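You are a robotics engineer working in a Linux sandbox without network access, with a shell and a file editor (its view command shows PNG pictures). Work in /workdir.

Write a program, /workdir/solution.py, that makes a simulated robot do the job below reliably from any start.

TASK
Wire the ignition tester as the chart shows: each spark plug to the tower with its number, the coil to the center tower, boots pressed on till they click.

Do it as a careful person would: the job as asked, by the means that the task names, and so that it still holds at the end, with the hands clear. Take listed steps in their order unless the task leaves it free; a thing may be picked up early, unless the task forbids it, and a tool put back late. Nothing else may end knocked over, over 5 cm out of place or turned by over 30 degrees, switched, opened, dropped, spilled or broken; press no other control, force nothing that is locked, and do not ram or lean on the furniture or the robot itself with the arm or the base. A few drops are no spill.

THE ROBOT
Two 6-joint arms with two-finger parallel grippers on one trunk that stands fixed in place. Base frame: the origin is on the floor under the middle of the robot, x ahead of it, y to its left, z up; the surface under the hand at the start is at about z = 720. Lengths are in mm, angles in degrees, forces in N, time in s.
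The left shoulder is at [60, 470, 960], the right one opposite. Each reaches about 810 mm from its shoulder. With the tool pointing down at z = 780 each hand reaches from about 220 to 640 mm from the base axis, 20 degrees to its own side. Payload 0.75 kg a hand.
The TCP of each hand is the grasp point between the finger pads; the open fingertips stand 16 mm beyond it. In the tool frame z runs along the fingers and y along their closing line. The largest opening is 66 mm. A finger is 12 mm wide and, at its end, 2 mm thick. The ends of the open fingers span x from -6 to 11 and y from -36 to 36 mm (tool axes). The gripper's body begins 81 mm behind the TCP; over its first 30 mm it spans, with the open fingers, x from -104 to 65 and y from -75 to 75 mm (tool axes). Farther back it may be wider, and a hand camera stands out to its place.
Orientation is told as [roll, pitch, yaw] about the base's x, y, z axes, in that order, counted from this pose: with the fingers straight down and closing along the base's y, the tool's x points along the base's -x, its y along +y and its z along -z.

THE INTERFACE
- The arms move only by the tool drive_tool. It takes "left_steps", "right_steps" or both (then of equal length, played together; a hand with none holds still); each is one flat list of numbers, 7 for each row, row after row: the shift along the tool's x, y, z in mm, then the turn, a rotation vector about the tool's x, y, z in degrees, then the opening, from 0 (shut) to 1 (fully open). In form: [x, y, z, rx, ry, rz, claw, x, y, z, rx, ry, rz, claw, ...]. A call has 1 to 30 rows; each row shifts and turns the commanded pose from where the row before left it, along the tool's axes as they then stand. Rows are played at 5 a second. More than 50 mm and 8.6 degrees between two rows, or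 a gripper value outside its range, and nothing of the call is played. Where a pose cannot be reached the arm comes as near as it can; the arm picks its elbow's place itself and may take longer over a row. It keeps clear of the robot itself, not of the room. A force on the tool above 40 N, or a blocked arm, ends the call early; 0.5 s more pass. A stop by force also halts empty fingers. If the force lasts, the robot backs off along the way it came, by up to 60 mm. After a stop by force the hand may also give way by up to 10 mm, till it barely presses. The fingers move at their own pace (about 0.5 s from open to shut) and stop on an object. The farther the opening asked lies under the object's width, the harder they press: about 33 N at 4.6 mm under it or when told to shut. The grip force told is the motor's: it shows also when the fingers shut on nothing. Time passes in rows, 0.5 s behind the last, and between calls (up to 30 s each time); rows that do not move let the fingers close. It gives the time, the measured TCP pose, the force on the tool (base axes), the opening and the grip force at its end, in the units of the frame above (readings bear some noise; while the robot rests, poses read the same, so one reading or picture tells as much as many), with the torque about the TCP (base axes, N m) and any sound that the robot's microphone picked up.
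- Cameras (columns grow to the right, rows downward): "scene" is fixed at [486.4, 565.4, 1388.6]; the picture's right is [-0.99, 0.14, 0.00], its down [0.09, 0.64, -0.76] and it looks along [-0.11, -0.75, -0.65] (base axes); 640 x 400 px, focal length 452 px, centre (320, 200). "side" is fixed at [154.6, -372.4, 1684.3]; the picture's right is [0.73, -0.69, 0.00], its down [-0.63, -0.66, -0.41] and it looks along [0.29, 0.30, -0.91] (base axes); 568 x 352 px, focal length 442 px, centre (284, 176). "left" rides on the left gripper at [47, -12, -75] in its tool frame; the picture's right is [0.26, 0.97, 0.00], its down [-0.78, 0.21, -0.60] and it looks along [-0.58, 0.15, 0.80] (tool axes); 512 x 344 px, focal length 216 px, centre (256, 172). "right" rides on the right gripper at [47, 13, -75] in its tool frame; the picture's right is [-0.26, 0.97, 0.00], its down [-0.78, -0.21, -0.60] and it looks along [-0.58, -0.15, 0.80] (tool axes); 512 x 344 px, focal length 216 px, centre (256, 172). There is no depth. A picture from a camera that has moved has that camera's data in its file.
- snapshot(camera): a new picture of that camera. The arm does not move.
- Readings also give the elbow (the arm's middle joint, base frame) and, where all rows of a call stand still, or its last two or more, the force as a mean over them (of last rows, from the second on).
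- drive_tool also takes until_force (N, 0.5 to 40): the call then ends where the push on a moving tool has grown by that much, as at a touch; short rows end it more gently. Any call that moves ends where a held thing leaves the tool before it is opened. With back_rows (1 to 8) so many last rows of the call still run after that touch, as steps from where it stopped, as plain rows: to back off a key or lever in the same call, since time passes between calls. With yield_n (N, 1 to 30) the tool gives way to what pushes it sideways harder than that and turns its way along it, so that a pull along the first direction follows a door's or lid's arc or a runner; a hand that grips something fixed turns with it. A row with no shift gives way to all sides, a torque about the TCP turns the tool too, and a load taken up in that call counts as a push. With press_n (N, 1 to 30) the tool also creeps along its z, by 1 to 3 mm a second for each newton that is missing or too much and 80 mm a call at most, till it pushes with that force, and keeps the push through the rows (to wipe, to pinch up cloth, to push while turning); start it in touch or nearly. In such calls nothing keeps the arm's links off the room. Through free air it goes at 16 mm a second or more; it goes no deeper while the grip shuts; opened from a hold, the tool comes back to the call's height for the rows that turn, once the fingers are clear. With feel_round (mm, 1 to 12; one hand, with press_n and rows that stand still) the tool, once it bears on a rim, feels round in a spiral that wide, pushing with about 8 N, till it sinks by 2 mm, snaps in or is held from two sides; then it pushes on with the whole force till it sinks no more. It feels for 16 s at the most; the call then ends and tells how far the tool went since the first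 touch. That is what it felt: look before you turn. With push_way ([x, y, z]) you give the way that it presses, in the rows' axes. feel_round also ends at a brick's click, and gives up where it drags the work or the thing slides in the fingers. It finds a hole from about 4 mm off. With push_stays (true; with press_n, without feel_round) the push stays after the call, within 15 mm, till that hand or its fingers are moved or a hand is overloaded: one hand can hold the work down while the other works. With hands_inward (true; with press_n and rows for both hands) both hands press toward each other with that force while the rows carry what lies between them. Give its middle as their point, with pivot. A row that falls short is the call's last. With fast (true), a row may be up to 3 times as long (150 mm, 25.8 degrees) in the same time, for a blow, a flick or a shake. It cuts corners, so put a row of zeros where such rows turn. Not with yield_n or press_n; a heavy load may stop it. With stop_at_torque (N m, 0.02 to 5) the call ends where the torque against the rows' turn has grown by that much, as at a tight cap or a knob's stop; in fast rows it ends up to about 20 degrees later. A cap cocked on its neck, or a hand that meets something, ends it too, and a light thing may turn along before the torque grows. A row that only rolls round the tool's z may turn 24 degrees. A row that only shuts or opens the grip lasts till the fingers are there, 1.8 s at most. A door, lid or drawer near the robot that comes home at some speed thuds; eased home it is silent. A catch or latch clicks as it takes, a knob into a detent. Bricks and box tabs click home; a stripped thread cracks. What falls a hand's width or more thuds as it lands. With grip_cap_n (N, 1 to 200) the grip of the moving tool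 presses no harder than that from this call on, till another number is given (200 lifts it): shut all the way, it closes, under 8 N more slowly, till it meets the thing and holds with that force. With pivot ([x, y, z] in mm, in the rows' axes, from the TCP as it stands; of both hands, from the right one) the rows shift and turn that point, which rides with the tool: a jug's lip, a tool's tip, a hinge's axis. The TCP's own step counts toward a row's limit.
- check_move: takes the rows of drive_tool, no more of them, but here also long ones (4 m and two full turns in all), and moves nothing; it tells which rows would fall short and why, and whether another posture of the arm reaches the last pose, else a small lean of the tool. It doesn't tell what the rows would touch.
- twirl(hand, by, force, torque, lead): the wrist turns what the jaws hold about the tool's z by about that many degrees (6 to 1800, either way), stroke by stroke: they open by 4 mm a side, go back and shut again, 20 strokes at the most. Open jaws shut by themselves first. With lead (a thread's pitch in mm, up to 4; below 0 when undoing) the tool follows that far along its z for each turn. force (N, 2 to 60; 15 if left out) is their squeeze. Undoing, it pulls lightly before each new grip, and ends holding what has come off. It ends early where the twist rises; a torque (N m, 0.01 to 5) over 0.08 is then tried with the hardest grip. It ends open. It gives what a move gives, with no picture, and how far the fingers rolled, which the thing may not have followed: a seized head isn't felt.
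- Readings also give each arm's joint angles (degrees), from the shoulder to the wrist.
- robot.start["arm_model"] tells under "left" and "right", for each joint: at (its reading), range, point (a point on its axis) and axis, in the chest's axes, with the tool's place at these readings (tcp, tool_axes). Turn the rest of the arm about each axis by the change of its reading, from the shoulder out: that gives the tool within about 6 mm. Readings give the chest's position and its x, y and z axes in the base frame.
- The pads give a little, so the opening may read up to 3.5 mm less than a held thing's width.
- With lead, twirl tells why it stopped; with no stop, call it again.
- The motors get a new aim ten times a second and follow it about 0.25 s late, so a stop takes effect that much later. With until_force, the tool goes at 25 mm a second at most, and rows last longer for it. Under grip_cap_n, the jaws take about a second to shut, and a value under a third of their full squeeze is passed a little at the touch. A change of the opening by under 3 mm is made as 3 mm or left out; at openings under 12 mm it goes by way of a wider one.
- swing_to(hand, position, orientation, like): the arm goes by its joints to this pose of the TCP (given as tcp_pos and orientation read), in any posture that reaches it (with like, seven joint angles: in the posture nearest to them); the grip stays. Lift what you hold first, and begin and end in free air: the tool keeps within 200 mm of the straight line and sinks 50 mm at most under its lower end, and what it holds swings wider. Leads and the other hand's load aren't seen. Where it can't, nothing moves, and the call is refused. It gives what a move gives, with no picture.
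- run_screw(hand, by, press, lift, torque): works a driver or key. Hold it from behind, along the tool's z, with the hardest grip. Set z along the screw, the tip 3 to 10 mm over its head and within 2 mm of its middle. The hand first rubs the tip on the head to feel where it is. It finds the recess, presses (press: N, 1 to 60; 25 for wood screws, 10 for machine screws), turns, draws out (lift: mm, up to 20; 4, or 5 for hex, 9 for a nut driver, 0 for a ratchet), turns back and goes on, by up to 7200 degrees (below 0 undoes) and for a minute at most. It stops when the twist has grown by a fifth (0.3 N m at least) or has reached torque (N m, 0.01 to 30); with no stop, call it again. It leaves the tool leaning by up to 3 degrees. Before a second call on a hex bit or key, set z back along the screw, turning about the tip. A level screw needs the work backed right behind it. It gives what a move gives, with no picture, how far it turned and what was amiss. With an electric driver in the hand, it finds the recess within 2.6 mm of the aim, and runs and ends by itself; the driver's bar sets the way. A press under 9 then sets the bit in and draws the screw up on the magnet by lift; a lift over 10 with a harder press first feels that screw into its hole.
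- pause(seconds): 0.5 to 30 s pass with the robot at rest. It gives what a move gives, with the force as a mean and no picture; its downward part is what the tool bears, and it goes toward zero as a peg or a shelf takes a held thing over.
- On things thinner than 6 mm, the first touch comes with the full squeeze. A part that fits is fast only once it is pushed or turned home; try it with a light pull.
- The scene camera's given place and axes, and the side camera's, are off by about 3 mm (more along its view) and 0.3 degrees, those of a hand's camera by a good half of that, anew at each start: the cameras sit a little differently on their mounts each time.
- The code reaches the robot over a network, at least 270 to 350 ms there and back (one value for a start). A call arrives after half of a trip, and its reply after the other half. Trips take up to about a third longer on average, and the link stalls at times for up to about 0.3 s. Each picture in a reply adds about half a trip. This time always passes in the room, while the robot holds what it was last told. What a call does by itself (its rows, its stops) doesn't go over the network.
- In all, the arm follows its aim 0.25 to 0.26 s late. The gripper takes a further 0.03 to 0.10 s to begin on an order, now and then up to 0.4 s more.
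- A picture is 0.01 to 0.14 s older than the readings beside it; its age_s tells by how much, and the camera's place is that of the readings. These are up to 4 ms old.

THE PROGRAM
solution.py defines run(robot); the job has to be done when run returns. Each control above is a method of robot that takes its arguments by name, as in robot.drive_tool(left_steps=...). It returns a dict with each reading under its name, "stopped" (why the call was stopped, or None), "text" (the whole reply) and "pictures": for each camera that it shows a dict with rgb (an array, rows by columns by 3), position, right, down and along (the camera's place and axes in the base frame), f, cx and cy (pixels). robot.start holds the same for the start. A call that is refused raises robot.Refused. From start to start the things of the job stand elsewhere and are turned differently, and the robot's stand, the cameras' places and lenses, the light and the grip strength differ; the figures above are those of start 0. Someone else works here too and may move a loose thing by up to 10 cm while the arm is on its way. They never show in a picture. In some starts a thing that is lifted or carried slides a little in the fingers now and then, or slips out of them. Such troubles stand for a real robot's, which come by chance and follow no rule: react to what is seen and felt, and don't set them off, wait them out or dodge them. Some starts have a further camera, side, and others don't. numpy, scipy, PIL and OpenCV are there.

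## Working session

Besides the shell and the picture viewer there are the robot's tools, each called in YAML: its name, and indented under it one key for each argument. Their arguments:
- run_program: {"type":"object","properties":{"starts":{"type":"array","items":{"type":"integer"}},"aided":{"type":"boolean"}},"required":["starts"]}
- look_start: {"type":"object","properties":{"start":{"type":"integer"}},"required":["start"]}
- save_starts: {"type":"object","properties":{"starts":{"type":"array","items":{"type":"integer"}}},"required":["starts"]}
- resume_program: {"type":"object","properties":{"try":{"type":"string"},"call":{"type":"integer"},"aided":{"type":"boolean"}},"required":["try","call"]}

Start 0 reads:
t: 0.0
left_tcp_pos: [349.4, 43.5, 1008.7]
left_orientation: [0.8, 0.5, -0.3]
left_force: [0.1, -0.8, 0.7]
left_wrist_torque: [0.03, 0.05, 0.01]
left_grip_width: 66.0
left_grasp_force: 0.1
left_joint angles: [55.8, 35.0, 0.0, 47.9, 0.1, 98.0, 55.5]
left_elbow: [184.1, 287.0, 1172.0]
right_tcp_pos: [460.6, -358.5, 1021.3]
right_orientation: [-0.4, 0.8, 0.1]
right_force: [0.5, -0.3, -1.1]
right_wrist_torque: [0.05, -0.07, 0.02]
right_grip_width: 66.0
right_grasp_force: 0.0
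right_joint angles: [15.6, 11.9, 0.0, 82.0, -0.2, 87.0, 15.5]
right_elbow: [175.1, -438.1, 1240.9]
chest position: [0.1, -0.2, 959.7]
chest axes: [[1.0, -0.0004, 0.0], [0.0004, 1.0, 0.0], [0.0, 0.0, 1.0]]
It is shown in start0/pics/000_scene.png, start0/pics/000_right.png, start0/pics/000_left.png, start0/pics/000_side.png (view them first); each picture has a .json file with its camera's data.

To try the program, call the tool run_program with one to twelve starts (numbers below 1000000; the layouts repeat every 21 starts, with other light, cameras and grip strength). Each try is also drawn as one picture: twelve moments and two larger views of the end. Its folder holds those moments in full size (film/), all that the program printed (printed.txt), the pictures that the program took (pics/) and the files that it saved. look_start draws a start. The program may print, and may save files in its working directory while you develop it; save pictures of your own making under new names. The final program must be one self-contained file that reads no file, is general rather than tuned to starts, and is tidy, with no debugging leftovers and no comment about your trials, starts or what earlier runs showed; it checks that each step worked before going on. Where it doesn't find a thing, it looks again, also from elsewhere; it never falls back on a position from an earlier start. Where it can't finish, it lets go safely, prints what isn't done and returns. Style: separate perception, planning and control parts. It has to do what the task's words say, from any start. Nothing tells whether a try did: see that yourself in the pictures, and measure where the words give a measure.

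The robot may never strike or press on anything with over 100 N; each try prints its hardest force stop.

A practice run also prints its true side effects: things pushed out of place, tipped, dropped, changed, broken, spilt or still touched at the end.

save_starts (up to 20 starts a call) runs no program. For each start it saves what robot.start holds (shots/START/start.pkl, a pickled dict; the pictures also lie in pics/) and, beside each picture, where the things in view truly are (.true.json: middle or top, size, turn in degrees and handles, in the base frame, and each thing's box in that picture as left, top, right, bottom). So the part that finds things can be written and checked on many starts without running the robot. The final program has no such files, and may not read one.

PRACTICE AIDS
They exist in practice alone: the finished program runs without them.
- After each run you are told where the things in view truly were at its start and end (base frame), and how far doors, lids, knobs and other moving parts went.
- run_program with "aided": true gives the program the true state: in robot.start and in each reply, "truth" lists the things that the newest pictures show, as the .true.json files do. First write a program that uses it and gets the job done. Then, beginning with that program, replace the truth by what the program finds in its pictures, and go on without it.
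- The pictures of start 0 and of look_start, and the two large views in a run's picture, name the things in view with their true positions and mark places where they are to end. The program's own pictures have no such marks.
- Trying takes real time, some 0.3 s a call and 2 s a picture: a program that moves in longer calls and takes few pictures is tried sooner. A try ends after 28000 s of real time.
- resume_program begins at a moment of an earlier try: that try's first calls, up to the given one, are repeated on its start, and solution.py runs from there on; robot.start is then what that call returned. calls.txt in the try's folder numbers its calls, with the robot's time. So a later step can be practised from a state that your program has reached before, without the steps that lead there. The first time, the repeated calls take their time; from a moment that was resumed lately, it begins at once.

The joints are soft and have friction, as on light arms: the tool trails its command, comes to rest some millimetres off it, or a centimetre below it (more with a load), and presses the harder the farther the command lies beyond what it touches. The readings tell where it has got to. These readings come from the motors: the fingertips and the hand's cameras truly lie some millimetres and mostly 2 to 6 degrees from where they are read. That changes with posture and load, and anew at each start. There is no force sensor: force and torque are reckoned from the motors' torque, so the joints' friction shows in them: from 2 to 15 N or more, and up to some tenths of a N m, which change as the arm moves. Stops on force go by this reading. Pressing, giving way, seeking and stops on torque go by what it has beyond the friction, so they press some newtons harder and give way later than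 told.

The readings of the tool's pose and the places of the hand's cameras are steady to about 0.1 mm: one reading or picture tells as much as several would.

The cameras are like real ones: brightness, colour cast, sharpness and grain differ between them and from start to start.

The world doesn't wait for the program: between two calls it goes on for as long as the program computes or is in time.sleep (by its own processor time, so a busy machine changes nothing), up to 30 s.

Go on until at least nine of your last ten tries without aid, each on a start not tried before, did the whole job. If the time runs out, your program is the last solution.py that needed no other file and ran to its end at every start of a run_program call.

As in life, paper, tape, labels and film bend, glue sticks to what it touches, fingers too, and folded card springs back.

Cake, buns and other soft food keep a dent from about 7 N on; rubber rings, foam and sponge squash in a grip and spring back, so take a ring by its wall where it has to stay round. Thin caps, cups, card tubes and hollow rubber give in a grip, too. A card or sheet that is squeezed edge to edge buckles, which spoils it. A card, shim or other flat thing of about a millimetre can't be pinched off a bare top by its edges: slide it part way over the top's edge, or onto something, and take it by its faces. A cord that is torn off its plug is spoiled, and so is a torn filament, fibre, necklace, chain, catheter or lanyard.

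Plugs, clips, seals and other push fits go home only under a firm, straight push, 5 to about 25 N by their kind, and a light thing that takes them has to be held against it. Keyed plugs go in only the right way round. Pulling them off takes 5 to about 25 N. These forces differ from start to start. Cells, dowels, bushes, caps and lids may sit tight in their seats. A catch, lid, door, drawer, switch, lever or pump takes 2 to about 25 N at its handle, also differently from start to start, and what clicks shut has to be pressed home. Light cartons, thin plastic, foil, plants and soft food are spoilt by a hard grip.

```bash
cd /workdir; ls -laR . | head -50; cat start0/pics/*.json; nproc; free -g; python3 -c "import numpy, scipy, cv2, PIL; print(numpy.__version__, scipy.__version__, cv2.__version__, PIL.__version__)"; python3 --version; pip list 2>/dev/null
```

```text
.:
total 16
drwxr-xr-x  4 agent agent 4096 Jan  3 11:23 .
drwxr-xr-x 22 root  root  4096 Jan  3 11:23 ..
drwxr-xr-x  2 agent agent 4096 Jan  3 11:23 pics
drwxr-xr-x  3 agent agent 4096 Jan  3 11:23 start0

./pics:
total 8
drwxr-xr-x 2 agent agent 4096 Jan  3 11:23 .
drwxr-xr-x 4 agent agent 4096 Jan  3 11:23 ..

./start0:
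total 12
drwxr-xr-x 3 agent agent 4096 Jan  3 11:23 .
drwxr-xr-x 4 agent agent 4096 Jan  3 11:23 ..
drwxr-xr-x 2 agent agent 4096 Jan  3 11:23 pics

./start0/pics:
total 1276
drwxr-xr-x 2 agent agent   4096 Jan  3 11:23 .
drwxr-xr-x 3 agent agent   4096 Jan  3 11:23 ..
-rw-r--r-- 1 agent agent    190 Jan  1  1970 000_left.json
-rw-r--r-- 1 agent agent 274293 Jan  1  1970 000_left.png
-rw-r--r-- 1 agent agent    196 Jan  1  1970 000_right.json
-rw-r--r-- 1 agent agent 255404 Jan  1  1970 000_right.png
-rw-r--r-- 1 agent agent    195 Jan  1  1970 000_scene.json
-rw-r--r-- 1 agent agent 406938 Jan  1  1970 000_scene.png
-rw-r--r-- 1 agent agent    196 Jan  1  1970 000_side.json
-rw-r--r-- 1 agent agent 336080 Jan  1  1970 000_side.png
{"position": [303.8, 30.4, 1084.3], "right": [-0.2505, 0.968, 0.0154], "down": [0.7833, 0.1933, 0.5909], "along": [0.569, 0.16, -0.8066], "f": 215.7, "cx": 256.0, "cy": 172.0, "age_s": 0.03}{"position": [414.2, -345.4, 1096.2], "right": [0.255, 0.9669, -0.0108], "down": [0.7847, -0.2004, 0.5866], "along": [0.565, -0.158, -0.8098], "f": 215.7, "cx": 256.0, "cy": 172.0, "age_s": 0.041}{"position": [486.4, 565.4, 1388.6], "right": [-0.9896, 0.1436, 0.0], "down": [0.0934, 0.6434, -0.7598], "along": [-0.1091, -0.7519, -0.6501], "f": 452.4, "cx": 320.0, "cy": 200.0, "age_s": 0.08}{"position": [154.6, -372.4, 1684.3], "right": [0.7259, -0.6878, 0.0], "down": [-0.6258, -0.6605, -0.415], "along": [0.2854, 0.3013, -0.9098], "f": 441.7, "cx": 284.0, "cy": 176.0, "age_s": 0.124}2
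               total        used        free      shared  buff/cache   available
Mem:               3           0           3           0           0           3
Swap:              0           0           0
2.3.5 1.16.1 4.12.0 12.3.0
Python 3.13.15
```

View /workdir/start0/pics/000_scene.png

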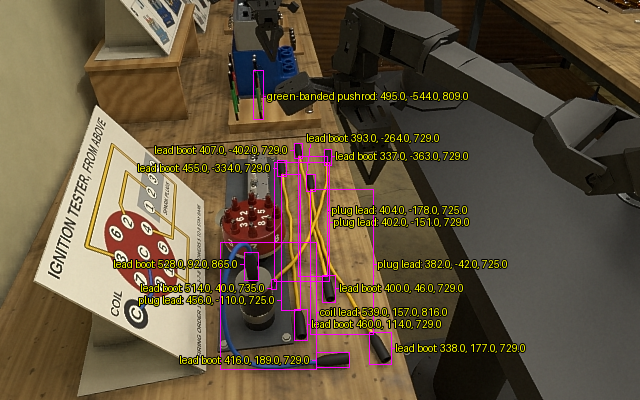

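View /workdir/start0/pics/000_right.png

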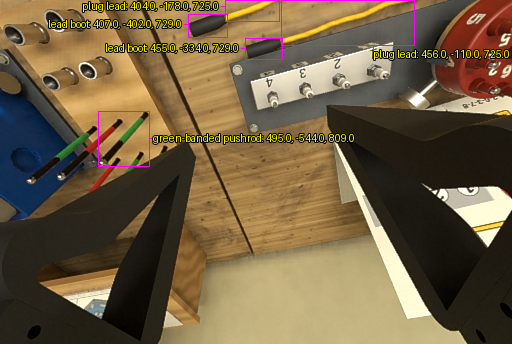

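View /workdir/start0/pics/000_left.png

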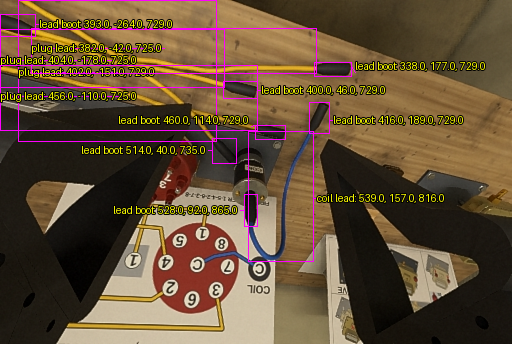

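View /workdir/start0/pics/000_side.png

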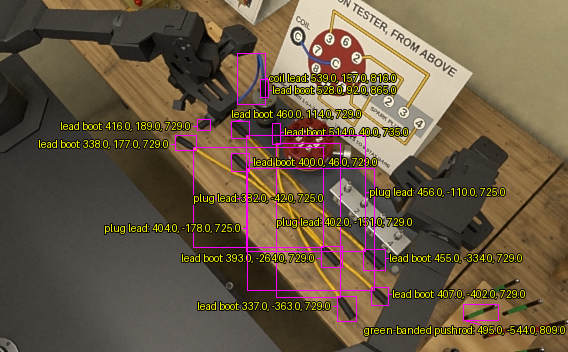

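save_starts:
  starts: [0,1,2,3,4,5,6,7,8,9,10,11,12,13,14,15,16,17,18,19]

```text
shots/0: start.pkl, pics/000_scene.true.json, pics/000_right.true.json, pics/000_left.true.json, pics/000_side.true.json
shots/1: start.pkl, pics/000_scene.true.json, pics/000_right.true.json, pics/000_left.true.json, pics/000_side.true.json
shots/2: start.pkl, pics/000_scene.true.json, pics/000_right.true.json, pics/000_left.true.json, pics/000_side.true.json
shots/3: start.pkl, pics/000_scene.true.json, pics/000_right.true.json, pics/000_left.true.json, pics/000_side.true.json
shots/4: start.pkl, pics/000_scene.true.json, pics/000_right.true.json, pics/000_left.true.json, pics/000_side.true.json
shots/5: start.pkl, pics/000_scene.true.json, pics/000_right.true.json, pics/000_left.true.json, pics/000_side.true.json
shots/6: start.pkl, pics/000_scene.true.json, pics/000_right.true.json, pics/000_left.true.json, pics/000_side.true.json
shots/7: start.pkl, pics/000_scene.true.json, pics/000_right.true.json, pics/000_left.true.json, pics/000_side.true.json
shots/8: start.pkl, pics/000_scene.true.json, pics/000_right.true.json, pics/000_left.true.json, pics/000_side.true.json
shots/9: start.pkl, pics/000_scene.true.json, pics/000_right.true.json, pics/000_left.true.json, pics/000_side.true.json
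shots/10: start.pkl, pics/000_scene.true.json, pics/000_right.true.json, pics/000_left.true.json, pics/000_side.true.json
shots/11: start.pkl, pics/000_scene.true.json, pics/000_right.true.json, pics/000_left.true.json, pics/000_side.true.json
shots/12: start.pkl, pics/000_scene.true.json, pics/000_right.true.json, pics/000_left.true.json, pics/000_side.true.json
shots/13: start.pkl, pics/000_scene.true.json, pics/000_right.true.json, pics/000_left.true.json, pics/000_side.true.json
shots/14: start.pkl, pics/000_scene.true.json, pics/000_right.true.json, pics/000_left.true.json, pics/000_side.true.json
shots/15: start.pkl, pics/000_scene.true.json, pics/000_right.true.json, pics/000_left.true.json, pics/000_side.true.json
shots/16: start.pkl, pics/000_scene.true.json, pics/000_right.true.json, pics/000_left.true.json, pics/000_side.true.json
shots/17: start.pkl, pics/000_scene.true.json, pics/000_right.true.json, pics/000_left.true.json, pics/000_side.true.json
shots/18: start.pkl, pics/000_scene.true.json, pics/000_right.true.json, pics/000_left.true.json, pics/000_side.true.json
shots/19: start.pkl, pics/000_scene.true.json, pics/000_right.true.json, pics/000_left.true.json, pics/000_side.true.json
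```

```bash
cd /workdir; ls -R shots | head -40; cat shots/0/pics/*scene*.true.json; python3 -c "
import pickle
d=pickle.load(open('shots/0/start.pkl','rb'))
for k,v in d.items():
    if k!='pictures': print(k,':',v)
"
```

```text
shots:
0
1
10
11
12
13
14
15
16
17
18
19
2
3
4
5
6
7
8
9

shots/0:
pics
start.pkl

shots/0/pics:
000_left.json
000_left.png
000_left.true.json
000_right.json
000_right.png
000_right.true.json
000_scene.json
000_scene.png
000_scene.true.json
000_side.json
000_side.png
000_side.true.json

{"time_s": 0.0, "things": [{"name": "plug lead", "centre": [402.0, -151.0, 729.0], "corners": [[342.0, -340.0, 728.0], [342.0, -340.0, 728.0], [499.0, 21.0, 734.0], [499.0, 21.0, 734.0]], "top_z": 735.0, "box": [274, 162, 329, 281]}, {"name": "lead boot", "centre": [514.0, 40.0, 735.0], "size": [18.0, 18.0, 52.0], "yaw": 138.0, "tilt": 91, "foot_top_z": [722.0, 748.0], "box": [271, 279, 276, 289]}, {"name": "lead boot", "centre": [337.0, -363.0, 729.0], "size": [18.0, 18.0, 52.0], "yaw": -12.0, "tilt": 90, "foot_top_z": [716.0, 741.0], "box": [324, 149, 331, 165]}, {"name": "plug lead", "centre": [382.0, -42.0, 725.0], "corners": [[343.0, 154.0, 729.0], [394.0, -240.0, 729.0], [394.0, -240.0, 729.0], [343.0, 154.0, 729.0]], "top_z": 730.0, "box": [310, 189, 373, 334]}, {"name": "lead boot", "centre": [338.0, 177.0, 729.0], "size": [18.0, 18.0, 52.0], "yaw": 13.0, "tilt": 90, "foot_top_z": [716.0, 742.0], "box": [369, 332, 391, 364]}, {"name": "lead boot", "centre": [393.0, -264.0, 729.0], "size": [18.0, 18.0, 52.0], "yaw": -2.0, "tilt": 90, "foot_top_z": [719.0, 739.0], "box": [306, 174, 315, 191]}, {"name": "plug lead", "centre": [404.0, -178.0, 725.0], "corners": [[401.0, 22.0, 728.0], [407.0, -378.0, 728.0], [407.0, -378.0, 728.0], [401.0, 22.0, 728.0]], "top_z":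 729.0, "box": [298, 156, 327, 276]}, {"name": "lead boot", "centre": [400.0, 46.0, 729.0], "size": [18.0, 18.0, 52.0], "yaw": 1.0, "tilt": 90, "foot_top_z": [716.0, 741.0], "box": [322, 275, 335, 302]}, {"name": "lead boot", "centre": [407.0, -402.0, 729.0], "size": [18.0, 18.0, 52.0], "yaw": 0.0, "tilt": 90, "foot_top_z": [716.0, 741.0], "box": [294, 143, 302, 158]}, {"name": "plug lead", "centre": [456.0, -110.0, 725.0], "corners": [[460.0, 90.0, 728.0], [455.0, -310.0, 728.0], [455.0, -310.0, 728.0], [460.0, 90.0, 728.0]], "top_z": 729.0, "box": [281, 174, 300, 310]}, {"name": "lead boot", "centre": [460.0, 114.0, 729.0], "size": [18.0, 18.0, 52.0], "yaw": -1.0, "tilt": 90, "foot_top_z": [716.0, 741.0], "box": [294, 309, 307, 340]}, {"name": "lead boot", "centre": [455.0, -334.0, 729.0], "size": [18.0, 18.0, 52.0], "yaw": -1.0, "tilt": 90, "foot_top_z": [716.0, 741.0], "box": [277, 160, 286, 176]}, {"name": "coil lead", "centre": [539.0, 157.0, 816.0], "corners": [[440.0, 188.0, 728.0], [527.0, 90.0, 897.0], [573.0, 164.0, 820.0], [440.0, 188.0, 728.0]], "top_z": 927.0, "box": [220, 242, 316, 369]}, {"name": "lead boot", "centre": [528.0, 92.0, 865.0], "size": [18.0, 18.0, 52.0], "yaw": -91.0, "tilt": 0, "foot_top_z": [839.0, 891.0], "box": [244, 252, 258, 280]}, {"name": "lead boot", "centre": [416.0, 189.0, 729.0], "size": [18.0, 18.0, 52.0], "yaw": -92.0, "tilt": 92, "foot_top_z": [716.0, 742.0], "box": [316, 352, 349, 367]}, {"name": "green-banded pushrod", "centre": [495.0, -544.0, 809.0], "size": [8.0, 8.0, 169.0], "yaw": -91.0, "tilt": 2, "foot_top_z": [724.0, 893.0], "box": [253, 70, 263, 119]}]}stopped : None
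text : t: 0.0
left_tcp_pos: [349.4, 43.5, 1008.7]
left_orientation: [0.8, 0.5, -0.3]
left_force: [0.1, -0.8, 0.7]
left_wrist_torque: [0.03, 0.05, 0.01]
left_grip_width: 66.0
left_grasp_force: 0.1
left_joint angles: [55.8, 35.0, 0.0, 47.9, 0.1, 98.0, 55.5]
left_elbow: [184.1, 287.0, 1172.0]
right_tcp_pos: [460.6, -358.5, 1021.3]
right_orientation: [-0.4, 0.8, 0.1]
right_force: [0.5, -0.3, -1.1]
right_wrist_torque: [0.05, -0.07, 0.02]
right_grip_width: 66.0
right_grasp_force: 0.0
right_joint angles: [15.6, 11.9, 0.0, 82.0, -0.2, 87.0, 15.5]
right_elbow: [175.1, -438.1, 1240.9]
chest position: [0.1, -0.2, 959.7]
chest axes: [[1.0, -0.0004, 0.0], [0.0004, 1.0, 0.0], [0.0, 0.0, 1.0]]
t : 0.0
left_tcp_pos : [349.4, 43.5, 1008.7]
left_orientation : [0.8, 0.5, -0.3]
left_force : [0.1, -0.8, 0.7]
left_wrist_torque : [0.03, 0.05, 0.01]
left_grip_width : 66.0
left_grasp_force : 0.1
left_joint angles : [55.8, 35.0, 0.0, 47.9, 0.1, 98.0, 55.5]
left_elbow : [184.1, 287.0, 1172.0]
right_tcp_pos : [460.6, -358.5, 1021.3]
right_orientation : [-0.4, 0.8, 0.1]
right_force : [0.5, -0.3, -1.1]
right_wrist_torque : [0.05, -0.07, 0.02]
right_grip_width : 66.0
right_grasp_force : 0.0
right_joint angles : [15.6, 11.9, 0.0, 82.0, -0.2, 87.0, 15.5]
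right_elbow : [175.1, -438.1, 1240.9]
chest position : [0.1, -0.2, 959.7]
chest axes : [[1.0, -0.0004, 0.0], [0.0004, 1.0, 0.0], [0.0, 0.0, 1.0]]
arm_model : {'left': {'at': [55.84, 35.01, 0.0, 47.93, 0.05, 98.03, 55.53], 'range': [[-175.0, 175.0], [-104.0, 70.0], [0.0, 0.0], [2.0, 178.0], [-175.0, 175.0], [-105.0, 126.0], [-175.0, 175.0]], 'point': [[60.0, 470.0, -48.0], [60.0, 470.0, 0.0], [60.0, 470.0, 0.0], [184.0, 287.2, 211.6], [295.5, 123.0, 236.1], [351.2, 40.9, 248.4], [350.1, 42.3, 143.7]], 'axis': [[0.0, 0.0, -1.0], [0.8275, 0.5615, 0.0], [0.0, 0.0, 0.0], [0.8275, 0.5615, 0.0], [-0.5573, 0.8212, -0.1229], [0.8275, 0.5614, -0.0009], [0.0102, -0.0134, 0.9999]], 'slides': [False, False, False, False, False, False, False], 'tcp': [349.2, 43.6, 48.7], 'tool_axes': [[-0.9999, 0.0046, 0.0095], [0.0047, 0.9999, 0.0134], [-0.0094, 0.0134, -0.9999]]}, 'right': {'at': [15.63, 11.88, 0.0, 82.01, -0.16, 87.03, 15.46], 'range': [[-175.0, 175.0], [-104.0, 70.0], [0.0, 0.0], [2.0, 178.0], [-175.0, 175.0], [-105.0, 126.0], [-175.0, 175.0]], 'point': [[60.0, -470.0, -48.1], [60.0, -470.0, 0.0], [60.0, -470.0, 0.0], [175.6, -437.7, 281.3], [367.8, -383.9, 267.7], [463.9, -357.0, 260.9], [462.3, -357.8, 156.2]], 'axis': [[0.0, 0.0, 1.0], [-0.2694, 0.963, 0.0], [0.0, 0.0, 0.0], [-0.2694, 0.963, 0.0], [0.9608, 0.2687, -0.0679], [-0.2695, 0.963, -0.0028], [-0.0147, -0.007, -0.9999]], 'slides': [False, False, False, False, False, False, False], 'tcp': [461.0, -358.4, 61.2], 'tool_axes': [[-0.9999, -0.0023, 0.0139], [-0.0024, 1.0, -0.007], [-0.0139, -0.007, -0.9999]]}}
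```

```bash
cd /workdir; mkdir -p v; cat > mont.py <<'E'
import sys,cv2,numpy as np
def mont(files,cols,out,scale=1,crop=None,label=True):
    ims=[]
    for f in files:
        im=cv2.imread(f) if isinstance(f,str) else f
        if im is None: continue
        if crop: im=im[crop[1]:crop[3],crop[0]:crop[2]]
        if scale!=1: im=cv2.resize(im,None,fx=scale,fy=scale,interpolation=cv2.INTER_CUBIC if scale>1 else cv2.INTER_AREA)
        im=im.copy()
        if label and isinstance(f,str): cv2.putText(im,f[-34:],(3,12),0,0.4,(0,255,255),1)
        ims.append(im)
    h=max(i.shape[0] for i in ims);w=max(i.shape[1] for i in ims)
    rows=(len(ims)+cols-1)//cols
    M=np.zeros((rows*h,cols*w,3),np.uint8)
    for k,i in enumerate(ims): M[k//cols*h:k//cols*h+i.shape[0],k%cols*w:k%cols*w+i.shape[1]]=i
    cv2.imwrite(out,M)
if __name__=='__main__':
    mont(sys.argv[4:],int(sys.argv[2]),sys.argv[1],float(sys.argv[3]))
E
python3 mont.py v/a.png 3 1 shots/{0,1,2,3,4,5,6,7,8}/pics/000_scene.png
python3 mont.py v/b.png 3 1 shots/{9,10,11,12,13,14,15,16,17,18,19}/pics/000_scene.png
python3 mont.py v/c.png 2 1.7 shots/0/pics/000_{scene,side,left,right}.png
```

```text
(no output)
```

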